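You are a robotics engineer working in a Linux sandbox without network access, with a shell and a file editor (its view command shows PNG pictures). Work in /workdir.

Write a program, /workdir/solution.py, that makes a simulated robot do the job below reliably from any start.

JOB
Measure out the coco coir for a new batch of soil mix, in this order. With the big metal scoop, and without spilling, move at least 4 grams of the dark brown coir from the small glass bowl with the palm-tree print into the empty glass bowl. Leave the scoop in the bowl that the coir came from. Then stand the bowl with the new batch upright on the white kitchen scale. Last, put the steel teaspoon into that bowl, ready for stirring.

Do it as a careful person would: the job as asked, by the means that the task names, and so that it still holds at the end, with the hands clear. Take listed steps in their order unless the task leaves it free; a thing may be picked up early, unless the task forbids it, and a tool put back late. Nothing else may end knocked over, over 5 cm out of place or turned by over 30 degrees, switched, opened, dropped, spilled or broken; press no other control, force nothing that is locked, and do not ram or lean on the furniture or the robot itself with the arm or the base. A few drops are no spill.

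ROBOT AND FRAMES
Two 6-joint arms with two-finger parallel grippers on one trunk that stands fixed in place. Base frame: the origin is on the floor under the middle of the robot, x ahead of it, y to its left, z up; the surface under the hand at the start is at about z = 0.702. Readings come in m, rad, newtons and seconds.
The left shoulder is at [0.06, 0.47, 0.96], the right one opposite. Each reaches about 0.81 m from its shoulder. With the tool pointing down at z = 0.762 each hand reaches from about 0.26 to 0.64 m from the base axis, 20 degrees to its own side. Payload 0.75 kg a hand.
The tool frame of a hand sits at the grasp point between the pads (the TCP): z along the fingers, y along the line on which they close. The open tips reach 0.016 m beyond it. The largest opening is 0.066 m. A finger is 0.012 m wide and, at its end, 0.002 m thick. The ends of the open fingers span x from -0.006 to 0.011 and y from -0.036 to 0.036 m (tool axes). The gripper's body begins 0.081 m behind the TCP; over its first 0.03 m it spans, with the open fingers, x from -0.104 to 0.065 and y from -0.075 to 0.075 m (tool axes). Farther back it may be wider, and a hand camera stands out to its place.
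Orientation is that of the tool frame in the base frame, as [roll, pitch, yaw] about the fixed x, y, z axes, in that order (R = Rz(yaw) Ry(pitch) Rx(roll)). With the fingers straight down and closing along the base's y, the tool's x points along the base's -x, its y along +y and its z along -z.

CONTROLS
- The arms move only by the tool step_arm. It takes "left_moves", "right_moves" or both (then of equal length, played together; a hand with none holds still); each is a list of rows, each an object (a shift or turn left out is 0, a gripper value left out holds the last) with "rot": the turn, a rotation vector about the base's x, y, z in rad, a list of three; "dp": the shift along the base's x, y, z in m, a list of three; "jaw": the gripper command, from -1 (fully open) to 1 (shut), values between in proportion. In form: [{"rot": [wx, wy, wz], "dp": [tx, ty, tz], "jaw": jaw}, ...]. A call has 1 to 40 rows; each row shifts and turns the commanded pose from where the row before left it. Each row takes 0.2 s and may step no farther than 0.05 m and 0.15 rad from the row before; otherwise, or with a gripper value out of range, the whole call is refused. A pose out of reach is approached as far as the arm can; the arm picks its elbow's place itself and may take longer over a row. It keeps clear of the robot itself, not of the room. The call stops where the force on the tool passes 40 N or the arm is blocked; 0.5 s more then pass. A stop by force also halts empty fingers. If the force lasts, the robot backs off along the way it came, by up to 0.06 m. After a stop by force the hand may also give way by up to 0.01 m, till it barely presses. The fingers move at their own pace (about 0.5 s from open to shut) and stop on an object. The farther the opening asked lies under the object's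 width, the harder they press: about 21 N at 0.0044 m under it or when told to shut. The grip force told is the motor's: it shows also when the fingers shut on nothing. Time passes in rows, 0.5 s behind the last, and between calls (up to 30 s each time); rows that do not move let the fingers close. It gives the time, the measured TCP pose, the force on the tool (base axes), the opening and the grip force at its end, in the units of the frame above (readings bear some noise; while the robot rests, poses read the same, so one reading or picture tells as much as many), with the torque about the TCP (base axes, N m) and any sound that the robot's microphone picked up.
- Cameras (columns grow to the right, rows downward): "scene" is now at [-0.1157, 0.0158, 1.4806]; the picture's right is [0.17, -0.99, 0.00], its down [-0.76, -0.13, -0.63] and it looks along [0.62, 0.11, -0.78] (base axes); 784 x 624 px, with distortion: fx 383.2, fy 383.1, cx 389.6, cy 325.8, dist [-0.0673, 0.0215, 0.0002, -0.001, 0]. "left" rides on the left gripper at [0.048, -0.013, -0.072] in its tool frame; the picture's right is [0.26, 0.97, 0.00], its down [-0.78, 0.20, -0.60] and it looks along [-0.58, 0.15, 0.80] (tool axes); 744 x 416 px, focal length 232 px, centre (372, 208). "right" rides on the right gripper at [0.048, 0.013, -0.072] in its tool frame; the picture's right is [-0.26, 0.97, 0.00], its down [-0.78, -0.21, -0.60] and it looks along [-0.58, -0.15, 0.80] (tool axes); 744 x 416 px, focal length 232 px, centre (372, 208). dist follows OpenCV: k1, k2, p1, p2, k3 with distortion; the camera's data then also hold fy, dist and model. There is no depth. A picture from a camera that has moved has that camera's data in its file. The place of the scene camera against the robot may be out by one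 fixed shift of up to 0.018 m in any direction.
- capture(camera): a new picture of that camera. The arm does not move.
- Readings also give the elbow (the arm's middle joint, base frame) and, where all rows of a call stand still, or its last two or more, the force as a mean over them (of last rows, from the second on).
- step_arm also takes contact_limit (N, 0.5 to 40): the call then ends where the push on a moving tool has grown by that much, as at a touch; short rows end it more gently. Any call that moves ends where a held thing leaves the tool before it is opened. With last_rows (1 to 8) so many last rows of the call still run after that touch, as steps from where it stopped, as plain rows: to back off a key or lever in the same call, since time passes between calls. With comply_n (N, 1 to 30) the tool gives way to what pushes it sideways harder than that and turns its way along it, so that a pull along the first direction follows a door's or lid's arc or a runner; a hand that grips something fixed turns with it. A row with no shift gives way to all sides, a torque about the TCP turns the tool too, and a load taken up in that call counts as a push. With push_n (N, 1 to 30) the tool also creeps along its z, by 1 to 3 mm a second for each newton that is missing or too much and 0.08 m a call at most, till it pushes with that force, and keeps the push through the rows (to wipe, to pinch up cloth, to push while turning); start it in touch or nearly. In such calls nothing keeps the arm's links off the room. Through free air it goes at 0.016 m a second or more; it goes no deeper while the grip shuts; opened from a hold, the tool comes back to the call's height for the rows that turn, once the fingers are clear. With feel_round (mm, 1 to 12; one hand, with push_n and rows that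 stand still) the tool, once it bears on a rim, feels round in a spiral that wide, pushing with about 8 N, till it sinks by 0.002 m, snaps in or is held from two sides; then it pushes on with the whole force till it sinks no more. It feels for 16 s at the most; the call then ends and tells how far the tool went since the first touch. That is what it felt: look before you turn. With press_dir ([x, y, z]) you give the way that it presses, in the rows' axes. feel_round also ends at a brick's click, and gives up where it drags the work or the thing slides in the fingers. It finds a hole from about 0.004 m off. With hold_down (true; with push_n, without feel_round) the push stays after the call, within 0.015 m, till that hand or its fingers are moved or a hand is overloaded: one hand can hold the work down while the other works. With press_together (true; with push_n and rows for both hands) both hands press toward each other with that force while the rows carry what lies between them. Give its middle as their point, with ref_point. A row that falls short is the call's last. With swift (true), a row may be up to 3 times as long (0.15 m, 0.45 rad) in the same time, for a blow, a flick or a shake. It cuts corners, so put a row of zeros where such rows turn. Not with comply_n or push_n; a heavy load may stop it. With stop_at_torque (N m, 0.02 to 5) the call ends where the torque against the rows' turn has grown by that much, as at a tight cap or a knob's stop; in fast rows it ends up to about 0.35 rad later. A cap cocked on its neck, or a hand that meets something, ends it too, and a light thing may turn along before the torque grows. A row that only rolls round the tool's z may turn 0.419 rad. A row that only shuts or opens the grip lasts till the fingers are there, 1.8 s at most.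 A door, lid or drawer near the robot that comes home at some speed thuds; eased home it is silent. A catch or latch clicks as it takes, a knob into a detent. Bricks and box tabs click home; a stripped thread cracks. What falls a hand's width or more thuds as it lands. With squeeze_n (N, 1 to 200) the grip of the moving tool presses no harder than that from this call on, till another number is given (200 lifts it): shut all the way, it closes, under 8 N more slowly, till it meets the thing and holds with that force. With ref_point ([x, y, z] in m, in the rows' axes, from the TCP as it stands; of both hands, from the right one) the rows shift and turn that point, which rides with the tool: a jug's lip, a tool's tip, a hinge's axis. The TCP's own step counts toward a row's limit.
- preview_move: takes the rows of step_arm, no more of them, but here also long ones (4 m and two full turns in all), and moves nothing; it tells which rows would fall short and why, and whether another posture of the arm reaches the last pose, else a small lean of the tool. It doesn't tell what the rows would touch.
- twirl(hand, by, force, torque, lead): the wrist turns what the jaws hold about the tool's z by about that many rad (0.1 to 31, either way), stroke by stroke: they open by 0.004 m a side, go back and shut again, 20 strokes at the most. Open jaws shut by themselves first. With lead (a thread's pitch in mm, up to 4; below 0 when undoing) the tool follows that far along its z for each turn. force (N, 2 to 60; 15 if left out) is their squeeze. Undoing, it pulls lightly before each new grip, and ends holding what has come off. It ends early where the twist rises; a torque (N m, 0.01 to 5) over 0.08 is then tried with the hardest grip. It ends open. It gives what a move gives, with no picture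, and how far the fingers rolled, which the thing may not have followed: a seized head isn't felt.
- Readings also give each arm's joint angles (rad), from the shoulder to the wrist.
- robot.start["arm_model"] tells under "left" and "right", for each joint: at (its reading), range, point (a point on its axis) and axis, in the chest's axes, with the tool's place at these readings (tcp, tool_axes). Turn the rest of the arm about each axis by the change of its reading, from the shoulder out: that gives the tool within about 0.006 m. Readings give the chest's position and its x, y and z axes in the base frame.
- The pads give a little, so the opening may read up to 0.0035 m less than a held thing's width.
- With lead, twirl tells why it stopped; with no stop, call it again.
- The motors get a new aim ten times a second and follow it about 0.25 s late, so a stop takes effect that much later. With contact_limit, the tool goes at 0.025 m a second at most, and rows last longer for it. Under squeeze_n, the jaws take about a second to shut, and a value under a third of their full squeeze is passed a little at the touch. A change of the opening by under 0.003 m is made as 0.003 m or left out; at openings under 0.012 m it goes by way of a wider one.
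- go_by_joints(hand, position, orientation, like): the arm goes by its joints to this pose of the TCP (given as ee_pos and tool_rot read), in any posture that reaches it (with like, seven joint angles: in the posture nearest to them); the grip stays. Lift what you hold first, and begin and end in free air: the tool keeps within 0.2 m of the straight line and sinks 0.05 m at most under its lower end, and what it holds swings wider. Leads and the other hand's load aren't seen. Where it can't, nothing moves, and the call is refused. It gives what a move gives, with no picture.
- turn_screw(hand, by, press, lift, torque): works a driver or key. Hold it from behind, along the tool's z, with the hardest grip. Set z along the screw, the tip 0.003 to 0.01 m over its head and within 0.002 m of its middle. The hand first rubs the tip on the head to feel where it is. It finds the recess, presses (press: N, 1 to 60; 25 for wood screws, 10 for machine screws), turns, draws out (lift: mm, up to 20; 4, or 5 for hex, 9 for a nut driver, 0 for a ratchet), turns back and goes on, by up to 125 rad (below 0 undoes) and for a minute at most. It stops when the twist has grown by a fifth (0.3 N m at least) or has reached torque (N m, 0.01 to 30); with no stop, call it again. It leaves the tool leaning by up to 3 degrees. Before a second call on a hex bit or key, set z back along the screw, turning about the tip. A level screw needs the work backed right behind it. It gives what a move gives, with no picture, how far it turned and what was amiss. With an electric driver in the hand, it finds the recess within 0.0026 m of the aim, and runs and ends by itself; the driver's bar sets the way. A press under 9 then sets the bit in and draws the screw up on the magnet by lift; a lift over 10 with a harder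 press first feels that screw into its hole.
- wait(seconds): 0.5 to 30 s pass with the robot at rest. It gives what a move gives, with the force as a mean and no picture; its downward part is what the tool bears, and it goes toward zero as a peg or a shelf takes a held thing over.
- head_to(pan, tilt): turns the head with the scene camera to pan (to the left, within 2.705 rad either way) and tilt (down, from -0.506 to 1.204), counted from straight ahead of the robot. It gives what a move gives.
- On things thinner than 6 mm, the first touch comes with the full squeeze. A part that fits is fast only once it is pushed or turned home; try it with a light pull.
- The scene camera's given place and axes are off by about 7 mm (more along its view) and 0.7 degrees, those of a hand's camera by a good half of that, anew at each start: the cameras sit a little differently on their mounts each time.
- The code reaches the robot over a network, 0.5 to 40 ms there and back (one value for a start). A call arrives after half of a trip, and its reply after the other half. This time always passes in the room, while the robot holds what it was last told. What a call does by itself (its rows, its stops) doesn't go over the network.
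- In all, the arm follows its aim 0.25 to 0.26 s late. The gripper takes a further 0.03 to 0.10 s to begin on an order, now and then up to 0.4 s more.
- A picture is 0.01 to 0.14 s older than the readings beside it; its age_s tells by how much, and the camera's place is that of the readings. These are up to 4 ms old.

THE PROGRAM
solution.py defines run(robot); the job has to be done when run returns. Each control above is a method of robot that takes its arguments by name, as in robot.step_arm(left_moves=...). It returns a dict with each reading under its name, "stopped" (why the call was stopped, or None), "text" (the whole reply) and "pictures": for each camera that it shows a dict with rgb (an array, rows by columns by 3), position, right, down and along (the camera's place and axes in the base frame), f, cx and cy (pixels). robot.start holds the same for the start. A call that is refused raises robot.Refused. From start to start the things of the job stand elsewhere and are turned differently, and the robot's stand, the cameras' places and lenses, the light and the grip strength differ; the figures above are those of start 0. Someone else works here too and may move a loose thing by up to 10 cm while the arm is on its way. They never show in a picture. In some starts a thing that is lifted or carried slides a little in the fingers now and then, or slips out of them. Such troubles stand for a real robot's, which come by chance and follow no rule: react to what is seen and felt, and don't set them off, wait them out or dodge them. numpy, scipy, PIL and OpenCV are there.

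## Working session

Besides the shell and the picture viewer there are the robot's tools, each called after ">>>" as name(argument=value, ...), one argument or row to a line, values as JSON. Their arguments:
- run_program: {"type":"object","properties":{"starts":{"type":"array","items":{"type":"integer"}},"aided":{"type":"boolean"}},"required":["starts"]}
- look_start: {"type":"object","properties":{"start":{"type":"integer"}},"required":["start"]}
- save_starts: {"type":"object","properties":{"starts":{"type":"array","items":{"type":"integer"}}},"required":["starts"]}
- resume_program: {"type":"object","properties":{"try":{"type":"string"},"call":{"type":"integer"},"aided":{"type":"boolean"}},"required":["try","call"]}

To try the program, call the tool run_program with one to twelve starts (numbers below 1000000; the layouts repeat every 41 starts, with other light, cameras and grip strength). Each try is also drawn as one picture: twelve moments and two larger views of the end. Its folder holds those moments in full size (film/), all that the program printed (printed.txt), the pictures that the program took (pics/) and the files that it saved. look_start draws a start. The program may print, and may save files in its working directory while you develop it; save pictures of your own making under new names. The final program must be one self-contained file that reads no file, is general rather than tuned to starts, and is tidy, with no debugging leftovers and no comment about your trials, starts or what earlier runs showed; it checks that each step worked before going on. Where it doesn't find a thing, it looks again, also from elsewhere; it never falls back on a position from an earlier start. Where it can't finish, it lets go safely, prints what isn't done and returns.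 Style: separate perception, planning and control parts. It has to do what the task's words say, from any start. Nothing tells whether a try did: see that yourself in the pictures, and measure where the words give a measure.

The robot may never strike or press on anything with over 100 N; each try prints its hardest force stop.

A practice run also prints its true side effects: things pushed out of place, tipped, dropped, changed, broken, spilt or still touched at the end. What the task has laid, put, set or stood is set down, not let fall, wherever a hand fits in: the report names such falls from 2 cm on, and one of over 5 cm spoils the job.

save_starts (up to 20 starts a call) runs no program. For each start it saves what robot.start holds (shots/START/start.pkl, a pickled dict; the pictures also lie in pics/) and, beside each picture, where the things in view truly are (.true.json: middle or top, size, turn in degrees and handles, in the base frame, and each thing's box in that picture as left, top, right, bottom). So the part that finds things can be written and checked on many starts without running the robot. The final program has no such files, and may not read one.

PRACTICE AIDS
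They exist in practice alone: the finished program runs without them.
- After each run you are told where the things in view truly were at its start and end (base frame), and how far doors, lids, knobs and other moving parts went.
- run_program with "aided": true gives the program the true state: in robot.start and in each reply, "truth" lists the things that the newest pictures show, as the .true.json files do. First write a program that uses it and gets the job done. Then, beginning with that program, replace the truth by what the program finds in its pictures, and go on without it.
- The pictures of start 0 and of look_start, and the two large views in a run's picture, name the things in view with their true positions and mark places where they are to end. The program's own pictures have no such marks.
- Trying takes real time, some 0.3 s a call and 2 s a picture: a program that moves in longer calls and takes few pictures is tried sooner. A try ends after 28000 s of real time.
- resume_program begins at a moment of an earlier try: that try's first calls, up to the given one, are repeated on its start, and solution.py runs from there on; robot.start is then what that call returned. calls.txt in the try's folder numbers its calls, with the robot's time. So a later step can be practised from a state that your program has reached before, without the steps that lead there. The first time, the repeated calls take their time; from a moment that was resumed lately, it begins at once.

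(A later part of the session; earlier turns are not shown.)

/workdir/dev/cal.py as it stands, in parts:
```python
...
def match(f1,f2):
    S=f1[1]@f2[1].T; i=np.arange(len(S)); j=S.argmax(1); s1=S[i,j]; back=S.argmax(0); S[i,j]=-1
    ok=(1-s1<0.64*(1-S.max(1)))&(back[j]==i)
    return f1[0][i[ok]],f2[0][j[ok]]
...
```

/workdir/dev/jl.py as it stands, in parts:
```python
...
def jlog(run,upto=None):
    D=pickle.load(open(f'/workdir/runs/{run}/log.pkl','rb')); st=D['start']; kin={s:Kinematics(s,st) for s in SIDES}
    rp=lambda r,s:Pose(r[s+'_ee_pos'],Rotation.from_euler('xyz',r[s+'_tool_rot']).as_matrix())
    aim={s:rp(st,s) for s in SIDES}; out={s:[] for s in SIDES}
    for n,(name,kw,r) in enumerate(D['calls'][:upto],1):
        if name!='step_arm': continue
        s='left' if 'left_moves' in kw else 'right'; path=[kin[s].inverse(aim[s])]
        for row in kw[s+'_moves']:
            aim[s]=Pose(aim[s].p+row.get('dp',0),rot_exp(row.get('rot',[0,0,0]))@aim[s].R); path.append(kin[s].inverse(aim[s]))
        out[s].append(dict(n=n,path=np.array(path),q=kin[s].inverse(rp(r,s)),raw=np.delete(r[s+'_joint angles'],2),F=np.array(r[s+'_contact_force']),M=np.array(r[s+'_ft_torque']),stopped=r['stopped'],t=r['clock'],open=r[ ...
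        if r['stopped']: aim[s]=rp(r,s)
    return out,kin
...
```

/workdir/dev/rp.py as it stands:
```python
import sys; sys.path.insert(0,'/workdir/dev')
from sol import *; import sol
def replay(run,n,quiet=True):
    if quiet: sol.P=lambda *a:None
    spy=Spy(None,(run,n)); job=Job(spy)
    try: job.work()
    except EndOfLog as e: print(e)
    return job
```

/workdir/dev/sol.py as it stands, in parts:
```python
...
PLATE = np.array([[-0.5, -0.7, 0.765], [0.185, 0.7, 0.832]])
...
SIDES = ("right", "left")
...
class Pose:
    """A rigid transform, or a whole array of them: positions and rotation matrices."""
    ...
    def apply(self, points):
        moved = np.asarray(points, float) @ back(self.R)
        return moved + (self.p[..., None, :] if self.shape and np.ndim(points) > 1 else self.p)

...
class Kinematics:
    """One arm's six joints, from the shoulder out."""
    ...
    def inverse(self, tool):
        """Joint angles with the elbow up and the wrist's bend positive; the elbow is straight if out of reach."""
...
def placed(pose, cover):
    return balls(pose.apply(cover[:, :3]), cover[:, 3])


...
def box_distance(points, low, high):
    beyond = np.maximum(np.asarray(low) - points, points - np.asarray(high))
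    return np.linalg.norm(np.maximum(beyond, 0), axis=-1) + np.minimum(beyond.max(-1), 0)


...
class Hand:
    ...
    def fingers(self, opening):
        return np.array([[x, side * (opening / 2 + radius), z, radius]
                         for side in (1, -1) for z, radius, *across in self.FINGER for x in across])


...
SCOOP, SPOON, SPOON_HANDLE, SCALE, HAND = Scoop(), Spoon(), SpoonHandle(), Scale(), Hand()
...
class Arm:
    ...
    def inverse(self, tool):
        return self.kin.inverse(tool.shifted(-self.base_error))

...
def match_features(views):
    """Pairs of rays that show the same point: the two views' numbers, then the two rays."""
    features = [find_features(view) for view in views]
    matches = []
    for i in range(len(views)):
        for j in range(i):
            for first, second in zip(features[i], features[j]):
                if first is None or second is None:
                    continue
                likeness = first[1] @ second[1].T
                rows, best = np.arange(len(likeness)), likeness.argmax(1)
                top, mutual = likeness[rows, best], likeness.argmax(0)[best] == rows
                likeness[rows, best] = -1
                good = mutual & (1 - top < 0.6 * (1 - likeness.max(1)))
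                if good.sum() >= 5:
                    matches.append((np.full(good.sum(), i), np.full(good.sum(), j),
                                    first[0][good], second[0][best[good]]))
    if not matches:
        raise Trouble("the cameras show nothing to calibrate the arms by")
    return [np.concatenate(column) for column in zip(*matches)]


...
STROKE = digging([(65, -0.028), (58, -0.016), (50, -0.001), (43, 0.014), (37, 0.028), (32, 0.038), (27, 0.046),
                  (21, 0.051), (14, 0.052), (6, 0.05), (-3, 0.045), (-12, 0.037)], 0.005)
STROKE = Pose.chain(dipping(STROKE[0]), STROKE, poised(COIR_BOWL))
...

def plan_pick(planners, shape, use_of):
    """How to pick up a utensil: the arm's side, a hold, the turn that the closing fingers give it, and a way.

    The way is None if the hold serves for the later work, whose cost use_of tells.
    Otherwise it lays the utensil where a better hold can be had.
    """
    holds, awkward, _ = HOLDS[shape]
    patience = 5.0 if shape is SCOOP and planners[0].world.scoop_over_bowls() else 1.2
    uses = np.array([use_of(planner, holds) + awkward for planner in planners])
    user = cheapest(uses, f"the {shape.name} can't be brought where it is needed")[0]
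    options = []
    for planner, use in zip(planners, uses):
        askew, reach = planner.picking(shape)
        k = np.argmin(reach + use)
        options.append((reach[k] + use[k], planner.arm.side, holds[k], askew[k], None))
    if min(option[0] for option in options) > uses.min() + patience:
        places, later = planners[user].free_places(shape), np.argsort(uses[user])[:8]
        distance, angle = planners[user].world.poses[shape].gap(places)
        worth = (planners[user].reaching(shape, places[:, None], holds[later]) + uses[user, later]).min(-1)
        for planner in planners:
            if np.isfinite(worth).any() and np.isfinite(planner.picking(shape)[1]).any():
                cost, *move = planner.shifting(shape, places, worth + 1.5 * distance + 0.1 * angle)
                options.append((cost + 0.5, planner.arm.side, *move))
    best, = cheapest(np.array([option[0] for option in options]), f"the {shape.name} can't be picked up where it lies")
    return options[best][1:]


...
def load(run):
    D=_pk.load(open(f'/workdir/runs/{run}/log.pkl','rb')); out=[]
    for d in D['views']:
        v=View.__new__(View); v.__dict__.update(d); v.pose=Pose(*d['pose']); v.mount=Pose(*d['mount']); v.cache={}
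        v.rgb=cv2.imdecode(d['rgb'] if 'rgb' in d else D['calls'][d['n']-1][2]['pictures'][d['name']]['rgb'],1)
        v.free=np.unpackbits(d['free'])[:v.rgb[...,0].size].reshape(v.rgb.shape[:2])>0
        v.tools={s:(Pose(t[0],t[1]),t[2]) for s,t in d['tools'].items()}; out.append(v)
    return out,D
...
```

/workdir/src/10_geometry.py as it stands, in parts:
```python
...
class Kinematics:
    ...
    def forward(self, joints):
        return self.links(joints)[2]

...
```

```bash
cd /workdir; for s in 4 5 6; do echo == $s; ls runs/021_start$s; tail -5 runs/021_start$s/printed.txt; tail -12 runs/021_start$s/out.txt | cut -c1-200; tail -3 runs/021_start$s/calls.txt | cut -c1-200; done; free -m; df -h /workdir /tmp | cat; ps aux --sort=-rss | head -5 | cut -c1-200
```

```text
== 4
calls.txt
film
film.png
out.txt
pics
printed.txt
solution.py
g=7.2    #24 locate scale v52-54 [371 239 702] ypr[0 0 0] ev 0.59/261 other 0.33/265 moved [-2  0  0] 0deg 0.2s
[189 v55 t373] add_spoon
[189 v55 t373] inspect teaspoon
   #25 locate teaspoon v55-57 [590 109 702] ypr[-133    0    1] ev 0.55/270 other 0.21/226 moved [ 1 -1  0] 1deg 0.3s
   #26 locate batch bowl v55-57 [392 237 720] ypr[-1  0  0] ev 0.35/96 other 0.14/96 moved [-1  0  0] 0deg 0.2s
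[196 v58 t381] take teaspoon
[196 v58 t381] grasp teaspoon
   #27 locate teaspoon v58-59 [589 110 702] ypr[-133    0    0] ev 0.57/131 other 0.37/100 moved [-1  0  0] 1deg 0.2s
   MOVED 205 teaspoon [0.588, 0.11, 0.709] -135.0 -> [0.592, 0.108, 0.713] -102.0 tilt 76
   -> left open 0.0019 planned [-13  -2  21] ypr[175  27 169] err [-1.718  0.983  6.2  ]
[207 v60 t400] check_hold batch bowl
   MOVED 213 flour scoop [0.411, -0.14, 0.789] 167.0 -> [0.41, -0.14, 0.789] 167.0 tilt 37
217 431.9 s wait
218 431.9 s capture
219 431.9 s capture
== 5
calls.txt
film
film.png
out.txt
pics
printed.txt
solution.py
   #14 locate scoop v38-39 [ 428 -108  803] ypr[-63  33  -1] ev 0.42/185 other 0.16/219 moved [ 2 -1  0] 3deg 0.8s
   MOVED 141 flour scoop [0.439, -0.124, 0.789] 117.0 -> [0.439, -0.124, 0.789] 117.0 tilt 35
   MOVED 142 flour scoop [0.439, -0.124, 0.789] 117.0 -> [0.438, -0.125, 0.788] 118.0 tilt 34
   -> right open 0.0168 planned [-15   0   0] ypr[  0 -10 180] err [ 3.979 -2.04  -0.596]
[143 v40 t266] move_load
[144 v40 t271] check_hold coir bowl
   #15 in_hand scoop v40-43 [387 -99 822] ypr[-45  -4   0] ev 0.47/236 other - moved [ 2 -3 -1] 5deg 0.3s
   held scoop open 0.0168 F [-4. -6.  2.] hold [-14  -1  -2] ypr[  0 -15 180] ([0.404, -0.113, 0.822], 11)
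   #16 locate coir bowl v40-43 [ 459 -166  702] ypr[0 0 0] ev 0.40/132 other 0.15/152 moved [0 2 0] 0deg 0.1s
[160 v44 t310] check_hold batch bowl
   #17 in_hand scoop v44-47 [265 -28 824] ypr[16 -9  0] ev 0.51/234 other - moved [ 0  0 -1] 1deg 0.8s
   held scoop open 0.0168 F [-1. -2.  3.] hold [-14  -2  -1] ypr[  0 -16 179] ([0.288, -0.021, 0.826], 13)
168 325.8 s wait
169 325.8 s capture
170 325.8 s capture
== 6
calls.txt
film
film.png
out.txt
pics
printed.txt
solution.py
g=5.1 g=7.8 [235 v68 t480] grasp teaspoon
   #32 locate teaspoon v68-69 [533  89 702] ypr[-58   0   0] ev 0.53/155 other 0.07/46 moved [ 1 -1  0] 1deg 0.2s
   MOVED 244 teaspoon [0.531, 0.095, 0.709] -58.0 -> [0.531, 0.094, 0.709] -58.0 tilt 1
   -> left open 0.0056 planned [-13   0  20] ypr[180  27 180] err [ 0.243 -0.841  1.241]
[246 v70 t496] check_hold batch bowl
   MOVED 254 flour scoop [0.418, -0.094, 0.789] 150.0 -> [0.419, -0.094, 0.789] 150.0 tilt 34
   held teaspoon open 0.0056 F [ 4. -4. -3.] hold [-13  -1  21] ypr[180  27 180] ([0.312, 0.267, 0.871], 38)
   #33 locate batch bowl v70-73 [340 236 720] ypr[0 0 0] ev 0.37/310 other 0.08/302 moved [1 0 0] 0deg 0.3s
[260 v74 t526] release
   MOVED 261 teaspoon [0.314, 0.261, 0.777] -45.0 -> [0.333, 0.25, 0.76] -37.0 tilt 24
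[262 v74 t528] add_spoon
[262 v74 t528] inspect teaspoon
262 528.2 s step_arm
263 530.6 s step_arm
264 531.7 s step_arm
               total        used        free      shared  buff/cache   available
Mem:            3984         276        3787          13          88        3708
Swap:              0           0           0
Filesystem      Size  Used Avail Use% Mounted on
/dev/vda        252G  4.4G   77G   6% /
/dev/vda        252G  4.4G   77G   6% /
USER       PID %CPU %MEM    VSZ   RSS TTY      STAT START   TIME COMMAND
root         1  0.3  0.3  65988 13636 ?        S<Ll 01:51   0:58 /process_api --firecracker-init --addr 0.0.0.0:2024 --max-ws-buffer-size 32768 --block-local-connections --log-vsock-port 5002 --contro
agent     5720  0.0  0.1   7112  4236 ?        R    06:26   0:00 ps aux --sort=-rss
agent     5722  0.0  0.0   7696  3412 ?        S    06:26   0:00 cut -c1-200
```

```bash
cd /workdir; sed -n '1,75p' runs/021_start8/out.txt | cut -c1-200
```

```text
[0 v0 t0] survey
   #0 find scale v0-16 [271 190 702] ypr[0 0 0] ev 0.61/594 other 0.34/709  2.0s
   #1 find batch bowl v0-16 [320   0 702] ypr[0 0 0] ev 0.53/616 other 0.13/795  1.4s
   #2 find coir bowl v0-16 [ 410 -170  702] ypr[0 0 0] ev 0.38/856 other 0.35/878  1.3s
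   #3 find scoop v0-16 [ 274 -311  725] ypr[ 99   1 -10] ev 0.58/972 other 0.26/957  7.3s
   #4 find teaspoon v0-16 [494  12 702] ypr[-22   0   0] ev 0.48/945 other 0.30/181  3.0s
[54 v17 t89] fill
[54 v17 t89] inspect scoop
   #5 locate scoop v17-19 [ 274 -312  725] ypr[ 99   0 -11] ev 0.57/354 other 0.26/346 moved [ 0 -1  0] 1deg 0.5s
[61 v20 t120] take scoop
[61 v20 t120] grasp scoop
   #6 locate scoop v20-21 [ 274 -312  726] ypr[ 98   2 -11] ev 0.64/141 other 0.27/132 moved [1 0 0] 2deg 0.4s
   MOVED 72 flour scoop [0.27, -0.291, 0.723] -81.0 -> [0.27, -0.29, 0.723] -80.0 tilt 3
   -> right open 0.0159 planned [-15   0   0] ypr[  -3  -10 -165] err [ 2.338 -1.898 -0.705]
[73 v22 t141] move_load
[75 v22 t155] check_hold coir bowl
   #7 in_hand scoop v22-25 [339 -98 822] ypr[-43  -3  -6] ev 0.55/218 other - moved [ 1 -3  1] 9deg 0.2s
   held scoop open 0.0154 F [-2. -4.  2.] hold [-15   1  -5] ypr[  -7  -16 -159] ([0.355, -0.111, 0.819], 8)
   #8 locate coir bowl v22-25 [ 409 -169  701] ypr[0 0 0] ev 0.50/106 other 0.11/87 moved [-1  1  0] 0deg 0.1s
[91 v26 t196] check_hold batch bowl
   #9 in_hand scoop v26-29 [249  47 831] ypr[-35  -3   2] ev 0.49/240 other - moved [ 2 -2 -4] 8deg 0.3s
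   held scoop open 0.0151 F [11.  7. -1.] hold [-16   1  -5] ypr[  -5  -23 -159] ([0.267, 0.036, 0.831], 13)
   #10 locate batch bowl v26-29 [320   0 701] ypr[0 0 0] ev 0.60/173 other 0.04/31 moved [0 0 0] 0deg 0.2s
   MOVED 108 small palm-print bowl [0.41, -0.17, 0.738] -90.0 -> [0.447, -0.228, 0.738] -85.0 tilt 0
   MOVED 108 medium palm-print bowl [0.32, 0.0, 0.742] -90.0 -> [0.362, -0.103, 0.742] -85.0 tilt 0
[108 v30 t234] check_hold coir bowl
   #11 in_hand scoop v30-33 [322 -76 807] ypr[-51  27  19] ev 0.34/203 other - moved [-1 -1 -4] 22deg 0.3s
   held scoop open 0.0127 F [ 1.  8. -5.] hold [-17   1  -9] ypr[  3 -35 180] ([0.337, -0.09, 0.802], 39)
   #12 locate coir bowl v30-33 [ 448 -228  702] ypr[0 0 0] ev 0.29/192 other 0.26/153 moved [ 39 -60   0] 0deg 0.2s
   MOVED 119 small palm-print bowl [0.448, -0.229, 0.738] -85.0 -> [0.476, -0.294, 0.738] -84.0 tilt 0
   MOVED 119 medium palm-print bowl [0.362, -0.103, 0.742] -85.0 -> [0.383, -0.174, 0.742] -84.0 tilt 0
   MOVED 119 small nursery pot [0.445, -0.37, 0.744] -90.0 -> [0.442, -0.406, 0.744] -97.0 tilt 0
[119 v34 t253] check_hold coir bowl
   #13 in_hand scoop v34-37 [ 359 -132  812] ypr[-61  15   0] ev 0.38/207 other - moved [2 1 5] 3deg 0.3s
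   held scoop open 0.0127 F [-7.  0.  2.] hold [-16   0 -13] ypr[  2 -32 178] ([0.371, -0.149, 0.804], 18)
   #14 locate coir bowl v34-37 [ 476 -290  702] ypr[0 0 0] ev 0.28/192 other 0.20/134 moved [ 28 -61   0] 0deg 0.2s
   MOVED 130 small palm-print bowl [0.476, -0.295, 0.738] -84.0 -> [0.486, -0.381, 0.738] -95.0 tilt 0
   MOVED 130 medium palm-print bowl [0.384, -0.175, 0.742] -84.0 -> [0.416, -0.246, 0.742] -94.0 tilt 0
   MOVED 130 small nursery pot [0.442, -0.406, 0.745] -97.0 -> [0.422, -0.477, 0.744] -114.0 tilt 0
   MOVED 130 potted climbing plant [0.642, -0.321, 0.815] -86.0 -> [0.646, -0.321, 0.815] -77.0 tilt 0
[130 v38 t273] check_hold coir bowl
   #15 in_hand scoop v38-41 [ 353 -235  807] ypr[-34  16  -2] ev 0.49/206 other - moved [ 0  0 -1] 1deg 0.3s
   held scoop open 0.0124 F [ 3.  5. -5.] hold [-16   0 -11] ypr[  2 -32 179] ([0.371, -0.245, 0.8], 19)
   #16 locate coir bowl v38-41 [ 428 -247  702] ypr[0 0 0] ev 0.25/137 other 0.14/199 moved [-48  43   0] 0deg 0.2s
[141 v42 t300] check_hold coir bowl
   #17 in_hand scoop v42-45 [ 344 -158  812] ypr[-64   8   0] ev 0.40/208 other - moved [ 0 -1  7] 8deg 0.3s
   held scoop open 0.0124 F [-3. -5.  3.] hold [-17   0 -12] ypr[  1 -24 178] ([0.356, -0.177, 0.806], 13)
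   #18 locate coir bowl v42-45 [ 421 -233  702] ypr[0 0 0] ev 0.26/166 other 0.21/165 moved [-7 15  0] 0deg 0.1s
   TROUBLE 151 the scoop can't be lined up with the coir bowl
[153 v46 t319] fill
[153 v46 t319] grams_in_batch
   #19 locate batch bowl v46-47 None ev - other 0.08/118  0.1s
[157 v48 t324] inspect batch bowl
   #20 locate batch bowl v48-50 None ev - other 0.08/196  0.2s
   #21 locate batch bowl v48-52 None ev - other 0.07/288  0.5s
   #22 locate batch bowl v49-54 None ev - other 0.07/299  0.2s
   #23 locate batch bowl v51-56 None ev - other 0.08/319  0.2s
   #24 locate batch bowl v53-58 None ev - other 0.06/191  0.2s
   TROUBLE 182 the batch bowl can't be found
[185 v59 t383] fill
[185 v59 t383] grams_in_batch
   #25 locate batch bowl v59-60 None ev - other 0.10/154  0.1s
[189 v61 t388] inspect batch bowl
   #26 locate batch bowl v61-63 None ev - other 0.09/215  0.2s
   #27 locate batch bowl v61-65 None ev - other 0.07/283  0.2s
   #28 locate batch bowl v62-67 None ev - other 0.07/282  0.2s
   #29 locate batch bowl v64-69 None ev - other 0.07/312  0.2s
   #30 locate batch bowl v66-71 None ev - other 0.08/254  0.2s
   TROUBLE 213 the batch bowl can't be found
[213 v72 t427] fill
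[213 v72 t427] grams_in_batch
   #31 locate batch bowl v72-73 None ev - other 0.07/113  0.2s
[217 v74 t431] inspect batch bowl
   #32 locate batch bowl v74-76 None ev - other 0.09/174  0.2s
   #33 locate batch bowl v74-78 None ev - other 0.05/176  0.2s
```

```bash
cd /workdir; for s in 2 3 4 5 6 8; do stat -c '%w | %y %n' runs/021_start$s/out.txt | cut -c12-19,50-57,73-; done; dmesg 2>/dev/null | tail -5; ulimit -a | grep -i "mem\|cpu\|file size"; sed -n '95,112p' runs/021_start8/calls.txt
```

```text
05:45:5506:03:300 runs/021_start2/out.txt
05:45:5606:05:190 runs/021_start3/out.txt
05:45:5605:58:350 runs/021_start4/out.txt
05:46:1505:55:440 runs/021_start5/out.txt
05:45:5506:01:240 runs/021_start6/out.txt
05:46:1406:17:290 runs/021_start8/out.txt
core file size              (blocks, -c) 0
file size                   (blocks, -f) unlimited
max locked memory           (kbytes, -l) 8192
max memory size             (kbytes, -m) unlimited
cpu time                   (seconds, -t) unlimited
virtual memory              (kbytes, -v) unlimited
95 203.5 s step_arm
96 204.5 s wait
97 204.5 s capture
98 208.3 s step_arm
99 209.3 s wait
100 209.4 s capture
101 209.4 s capture
102 211.4 s step_arm
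103 212.4 s wait
104 221.0 s step_arm
105 222.0 s step_arm
106 223.5 s wait
107 228.5 s step_arm
108 234.5 s step_arm
109 238.1 s step_arm
110 239.1 s wait
111 239.2 s capture
112 242.8 s step_arm
```

```bash
cd /workdir/dev; export OMP_NUM_THREADS=1 OPENBLAS_NUM_THREADS=1; python3 - <<'E'
from jl import *
L,kin=jlog('021_start8')
for e in L['right']:
    if 88<=e['n']<=110:
        T=kin['right'].forward(e['path']); print(e['n'],len(e['path'])-1,'q',e['q'].round(2),'err',((e['q']-e['path'][-1])*1000).round(),'F',e['F'],e['stopped'])
        if e['n']>=104:
            for k in range(0,len(e['path']),6): print('      ',e['path'][k].round(2),T[k].p.round(3))
E
```

```text
88 23 q [ 0.56  0.44  1.85  1.07  0.99 -2.21] err [ -5.  -7. -10. -18.  35.  15.] F [2.5 1.1 5. ] None
89 40 q [ 1.08  0.52  1.84 -0.65  0.63 -0.69] err [-11. -18.  10.  66.   4. -64.] F [ -6.4 -12.    3.5] None
90 12 q [ 1.2   0.57  1.74 -0.81  0.87 -0.56] err [ -8.  23.   4.  37.   6. -41.] F [ 2.8  4.2 -9.4] None
91 28 q [ 1.45  0.79  1.26 -0.7   1.07 -0.73] err [-35.  14. -13.  23.  21. -11.] F [10.1 16.1  0.9] None
102 4 q [ 1.47  0.8   1.24 -0.74  1.1  -0.74] err [-57. -43.  26.  75. -35. -10.] F [  7.6 -14.9   4.6] None
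104 40 q [ 0.73  0.78  1.45  1.3   1.32 -2.25] err [ -8.  31. -25.  18.  66.  41.] F [-12.4  -9.3   3.4] None
       [ 1.52  0.85  1.22 -0.82  1.14 -0.73] [0.217 0.067 0.823]
       [ 1.47  0.71  1.37 -0.59  0.89 -0.82] [0.202 0.07  0.831]
       [ 1.37  0.61  1.48 -0.28  0.7  -1.04] [0.206 0.065 0.839]
       [ 1.24  0.55  1.56  0.17  0.62 -1.43] [0.221 0.054 0.849]
       [ 1.09  0.52  1.59  0.63  0.7  -1.83] [0.24  0.041 0.868]
       [ 0.95  0.58  1.57  0.96  0.88 -2.1 ] [0.264 0.029 0.872]
       [ 0.82  0.66  1.53  1.18  1.1  -2.24] [0.289 0.014 0.878]
105 2 q [ 0.7   0.82  1.43  1.35  1.39 -2.26] err [ -5.  27. -16.  23.  60.  42.] F [-13.9 -10.    4.8] None
       [ 0.74  0.75  1.48  1.28  1.25 -2.29] [0.307 0.003 0.876]
107 26 q [ 1.38  0.66  1.44 -0.27  0.76 -1.03] err [-149. -191.  225.  542. -380. -310.] F [ -2.3 -16.1   2.5] None
       [ 0.71  0.79  1.45  1.33  1.33 -2.3 ] [ 0.315 -0.002  0.874]
       [ 0.87  0.59  1.56  1.1   1.01 -2.19] [0.277 0.02  0.889]
       [ 1.11  0.52  1.59  0.6   0.68 -1.81] [0.238 0.044 0.87 ]
       [ 1.34  0.63  1.49 -0.17  0.67 -1.13] [0.208 0.062 0.826]
       [ 1.5   0.78  1.3  -0.69  1.   -0.77] [0.207 0.068 0.819]
108 26 q [ 1.14  0.55  1.7  -0.43  0.73 -0.7 ] err [-124. -209.  284.  380. -493. -182.] F [ 4.1 16.9 -5.8] None
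       [ 1.52  0.85  1.21 -0.82  1.14 -0.72] [0.217 0.067 0.823]
       [ 1.45  0.79  1.16 -0.67  1.21 -0.69] [0.24  0.056 0.852]
       [ 1.37  0.88  1.07 -0.64  1.32 -0.61] [0.281 0.033 0.832]
       [ 1.34  0.89  1.16 -0.72  1.35 -0.57] [ 0.304 -0.005  0.812]
       [ 1.29  0.79  1.35 -0.79  1.26 -0.53] [ 0.327 -0.04   0.82 ]
```

```bash
cd /workdir/dev; export OMP_NUM_THREADS=1 OPENBLAS_NUM_THREADS=1; python3 - <<'E'
import pickle,glob,re,collections
D=pickle.load(open('/workdir/runs/021_start8/log.pkl','rb'))
for n in (90,91,102,107,108): print(n,D['calls'][n-1][2]['text'][:900].replace('\n',' | '),'\n',[k for k in D['calls'][n-1][2] if not k.startswith(('left','right'))],'\n')
E
```

```text
90 clock: 189.6 | left_ee_pos: [0.3268, 0.5099, 1.0751] | left_tool_rot: [-3.135, 0.091, -3.053] | left_contact_force: [5.7, 0.6, 0.6] | left_ft_torque: [-0.02, -0.06, 0.03] | left_opening: 0.0659 | left_gripper_force: 0.1 | left_joint angles: [-0.159, -0.353, 0.0, 1.883, 0.014, 1.522, -0.07] | left_elbow: [0.0131, 0.4619, 1.2619] | right_ee_pos: [0.3268, -0.0822, 0.8131] | right_tool_rot: [-2.736, -0.454, -0.925] | right_contact_force: [2.8, 4.2, -9.4] | right_ft_torque: [0.02, -0.04, 0.05] | right_opening: 0.0154 | right_gripper_force: 31.1 | right_joint angles: [1.204, 0.569, 0.0, 1.742, -0.806, 0.867, -0.559] | right_elbow: [0.1361, -0.2722, 1.18] | right joints allow a turn about the tool's z of: [3.491, -2.443] | chest position: [-0.0001, 0.0002, 0.9601] | chest axes: [[1.0, 0.0, 0.0], [0.0, 1.0, 0.0], [0.0, 0.0, 1.0]] | head pan, tilt: [0.002, 0.848] 
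 ['stopped', 'text', 'clock', 'chest position', 'chest axes', 'head pan, tilt', 'truth', 'pictures'] 

91 clock: 195.8 | left_ee_pos: [0.3265, 0.5099, 1.0754] | left_tool_rot: [-3.135, 0.091, -3.053] | left_contact_force: [3.6, 0.3, 0.4] | left_ft_torque: [-0.05, -0.04, 0.02] | left_opening: 0.0659 | left_gripper_force: 0.0 | left_joint angles: [-0.159, -0.354, 0.0, 1.883, 0.014, 1.522, -0.07] | left_elbow: [0.0119, 0.4618, 1.2619] | right_ee_pos: [0.2349, 0.0581, 0.8256] | right_tool_rot: [-2.715, -0.456, -0.717] | right_contact_force: [10.1, 16.1, 0.9] | right_ft_torque: [-0.22, 0.35, -0.59] | right_opening: 0.0151 | right_gripper_force: 31.3 | right_joint angles: [1.456, 0.794, 0.0, 1.257, -0.698, 1.072, -0.731] | right_elbow: [0.0899, -0.2159, 1.1279] | right joints allow a turn about the tool's z of: [3.665, -2.269] | chest position: [-0.0001, 0.0002, 0.9601] | chest axes: [[1.0, 0.0, 0.0], [0.0, 1.0, 0.0], [0.0, 0.0, 1.0]] | head pan, tilt: [0.002, 0.848] 
 ['stopped', 'text', 'clock', 'chest position', 'chest axes', 'head pan, tilt', 'truth', 'pictures'] 

102 clock: 211.4 | left_ee_pos: [0.3275, 0.5087, 1.0696] | left_tool_rot: [3.14, 0.096, -3.058] | left_contact_force: [10.3, 1.1, 4.2] | left_ft_torque: [-0.03, -0.23, -0.01] | left_opening: 0.0659 | left_gripper_force: 0.1 | left_joint angles: [-0.148, -0.356, 0.0, 1.906, 0.005, 1.497, -0.065] | left_elbow: [0.0121, 0.4631, 1.2621] | right_ee_pos: [0.2354, 0.0592, 0.8299] | right_tool_rot: [-2.705, -0.508, -0.705] | right_contact_force: [7.6, -14.9, 4.6] | right_ft_torque: [0.45, 0.38, 0.03] | right_opening: 0.0151 | right_gripper_force: 31.3 | right_joint angles: [1.47, 0.805, 0.0, 1.239, -0.742, 1.105, -0.737] | right_elbow: [0.086, -0.2139, 1.125] | right joints allow a turn about the tool's z of: [0.0, -1.047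] | chest position: [-0.0001, 0.0002, 0.9601] | chest axes: [[1.0, 0.0, 0.0], [0.0, 1.0, 0.0], [0.0, 0.0, 1.0]] | head pan, tilt: [0.002, 0.848] 
 ['stopped', 'text', 'clock', 'chest position', 'chest axes', 'head pan, tilt', 'truth', 'pictures'] 

107 clock: 228.5 | left_ee_pos: [0.3257, 0.509, 1.0695] | left_tool_rot: [3.14, 0.094, -3.056] | left_contact_force: [4.9, 0.2, 0.3] | left_ft_torque: [-0.06, -0.08, 0.02] | left_opening: 0.0659 | left_gripper_force: 0.0 | left_joint angles: [-0.15, -0.361, 0.0, 1.909, 0.003, 1.499, -0.065] | left_elbow: [0.0098, 0.4631, 1.2621] | right_ee_pos: [0.2026, 0.0615, 0.8233] | right_tool_rot: [-2.793, -0.068, -0.575] | right_contact_force: [-2.3, -16.1, 2.5] | right_ft_torque: [0.47, 0.15, 0.04] | right_opening: 0.0127 | right_gripper_force: 31.3 | right_joint angles: [1.377, 0.658, 0.0, 1.438, -0.274, 0.761, -1.031] | right_elbow: [0.105, -0.2442, 1.1609] | right hand out of reach, approached as far as the arm can: row 22 (row 22: the arm would meet the robot's body; short by 0.004 m and 0.07 rad) | right joints allow a turn about the tool's z of: [0.0, -1.396] | chest position: [-0.0001, 0.0002, 0.9601] | chest axes: [[1.0, 0.0, 0.0], 
 ['stopped', 'text', 'clock', 'chest position', 'chest axes', 'head pan, tilt', 'truth', 'pictures'] 

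108 clock: 234.5 | left_ee_pos: [0.3252, 0.5091, 1.0694] | left_tool_rot: [3.14, 0.096, -3.058] | left_contact_force: [6.0, 1.2, 0.8] | left_ft_torque: [-0.05, -0.05, 0.01] | left_opening: 0.0659 | left_gripper_force: 0.2 | left_joint angles: [-0.15, -0.363, 0.0, 1.911, 0.003, 1.499, -0.066] | left_elbow: [0.01, 0.462, 1.262] | right_ee_pos: [0.3108, -0.0566, 0.8058] | right_tool_rot: [-2.819, -0.129, -1.023] | right_contact_force: [4.1, 16.9, -5.8] | right_ft_torque: [-0.34, 0.18, -0.16] | right_opening: 0.0127 | right_gripper_force: 30.7 | right_joint angles: [1.14, 0.557, 0.0, 1.698, -0.431, 0.73, -0.7] | right_elbow: [0.1469, -0.28, 1.183] | right joints allow a turn about the tool's z of: [3.665, -2.269] | chest position: [-0.0001, 0.0002, 0.9601] | chest axes: [[1.0, 0.0, 0.0], [0.0, 1.0, 0.0], [0.0, 0.0, 1.0]] | head pan, tilt: [0.002, 0.848] 
 ['stopped', 'text', 'clock', 'chest position', 'chest axes', 'head pan, tilt', 'truth', 'pictures'] 
```

```bash
cd /workdir/dev; export OMP_NUM_THREADS=1 OPENBLAS_NUM_THREADS=1; python3 - <<'E'
from rp import *
import resource
m=lambda:resource.getrusage(resource.RUSAGE_SELF).ru_maxrss//1024
print('import',m())
for name in ('calibrate','find','plan_pick'):
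    def wrapf(f,name=name):
        def g(*a): r=f(*a); print(name,m()); return r
        return g
    setattr(sol,name,wrapf(getattr(sol,name)))
job=replay('021_start2',297); print('end',m())
E
```

```text
import 103
calibrate 330
find 377
find 401
find 443
find 566
find 566
plan_pick 566
plan_pick 663
g=8.5 plan_pick 1095
end 1194
```

```bash
cd /workdir/dev; export OMP_NUM_THREADS=1 OPENBLAS_NUM_THREADS=1; python3 - <<'E'
from sol import *
import pickle,glob,re,collections
seen=collections.Counter()
for f in sorted(glob.glob('/workdir/runs/*/log.pkl')):
    try: D=pickle.load(open(f,'rb'))
    except Exception as e: continue
    if 'start' not in D: continue
    kin={s:Kinematics(s,D['start']) for s in SIDES}
    for n,(name,kw,r) in enumerate(D['calls'],1):
        for line in r.get('text','').split('\n'):
            key=re.sub(r'[-\d.]+','#',line)
            if re.match(r'(left_|right_|clock|chest|head|truth)',line) or 'allow a turn' in line: continue
            seen[key[:150]]+=1
            if 'reach' in line or 'short' in line:
                s='left' if 'left_moves' in kw else 'right'; T=Pose(r[s+'_ee_pos'],Rotation.from_euler('xyz',r[s+'_tool_rot']).as_matrix()); q=kin[s].inverse(T)
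                b=placed(T,HAND.BODY); fi=placed(T,HAND.fingers(r[s+'_opening']))
                print(f[14:26],n,len(kw[s+'_moves']),line[55:190],q.round(2),T.p,'plate',(box_distance(b[:,:3],*PLATE)-b[:,3]).min().round(3),(box_distance(fi[:,:3],*PLATE)-fi[:,3]).min().round(3))
for k,v in seen.most_common(25): print(v,k)
print(STROKE.apply(np.array([[-0.08,0,0],[-0.01,0,0]]))[...,[0,2]].reshape(-1,4).round(3))
E
```

```text
021_start8/l 107 26 an: row 22 (row 22: the arm would meet the robot's body; short by 0.004 m and 0.07 rad) [ 1.38  0.66  1.44 -0.27  0.76 -1.03] [0.203 0.061 0.823] plate 0.042 -0.001
1950 taken
179 
154 stops so far: #, the hardest at # N
14 stopped in row # (right hand): the force on the tool passed its limit at # N (the readings are from after the stop); the commanded pose is now the mea
5 stopped in row # (left hand): the force on the tool changed by as much as was asked; the commanded pose now lies on the row's line, as far along as th
2 stopped in row # (right hand): the held thing left the tool; the commanded pose is now the measured one
1 stopped in row # (left hand): the force on the tool passed its limit at # N (the readings are from after the stop); the commanded pose is now the meas
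1 right hand out of reach, approached as far as the arm can: row # (row #: the arm would meet the robot's body; short by # m and # rad)
[[-0.183  0.106 -0.114  0.118]
 [-0.189  0.156 -0.119  0.145]
 [-0.175  0.202 -0.113  0.17 ]
 [-0.144  0.239 -0.096  0.188]
 [-0.1    0.261 -0.07   0.198]
 [-0.1    0.236 -0.07   0.173]
 [-0.1    0.211 -0.07   0.148]
 [-0.112  0.199 -0.075  0.14 ]
 [-0.122  0.182 -0.077  0.128]
 [-0.127  0.169 -0.076  0.121]
 [-0.129  0.154 -0.073  0.112]
 [-0.131  0.146 -0.072  0.109]
 [-0.133  0.138 -0.071  0.106]
 [-0.139  0.131 -0.074  0.106]
 [-0.148  0.122 -0.08   0.105]
 [-0.158  0.111 -0.088  0.103]
 [-0.167  0.096 -0.097  0.1  ]
 [-0.173  0.08  -0.105  0.095]
 [-0.183  0.106 -0.114  0.118]]
```

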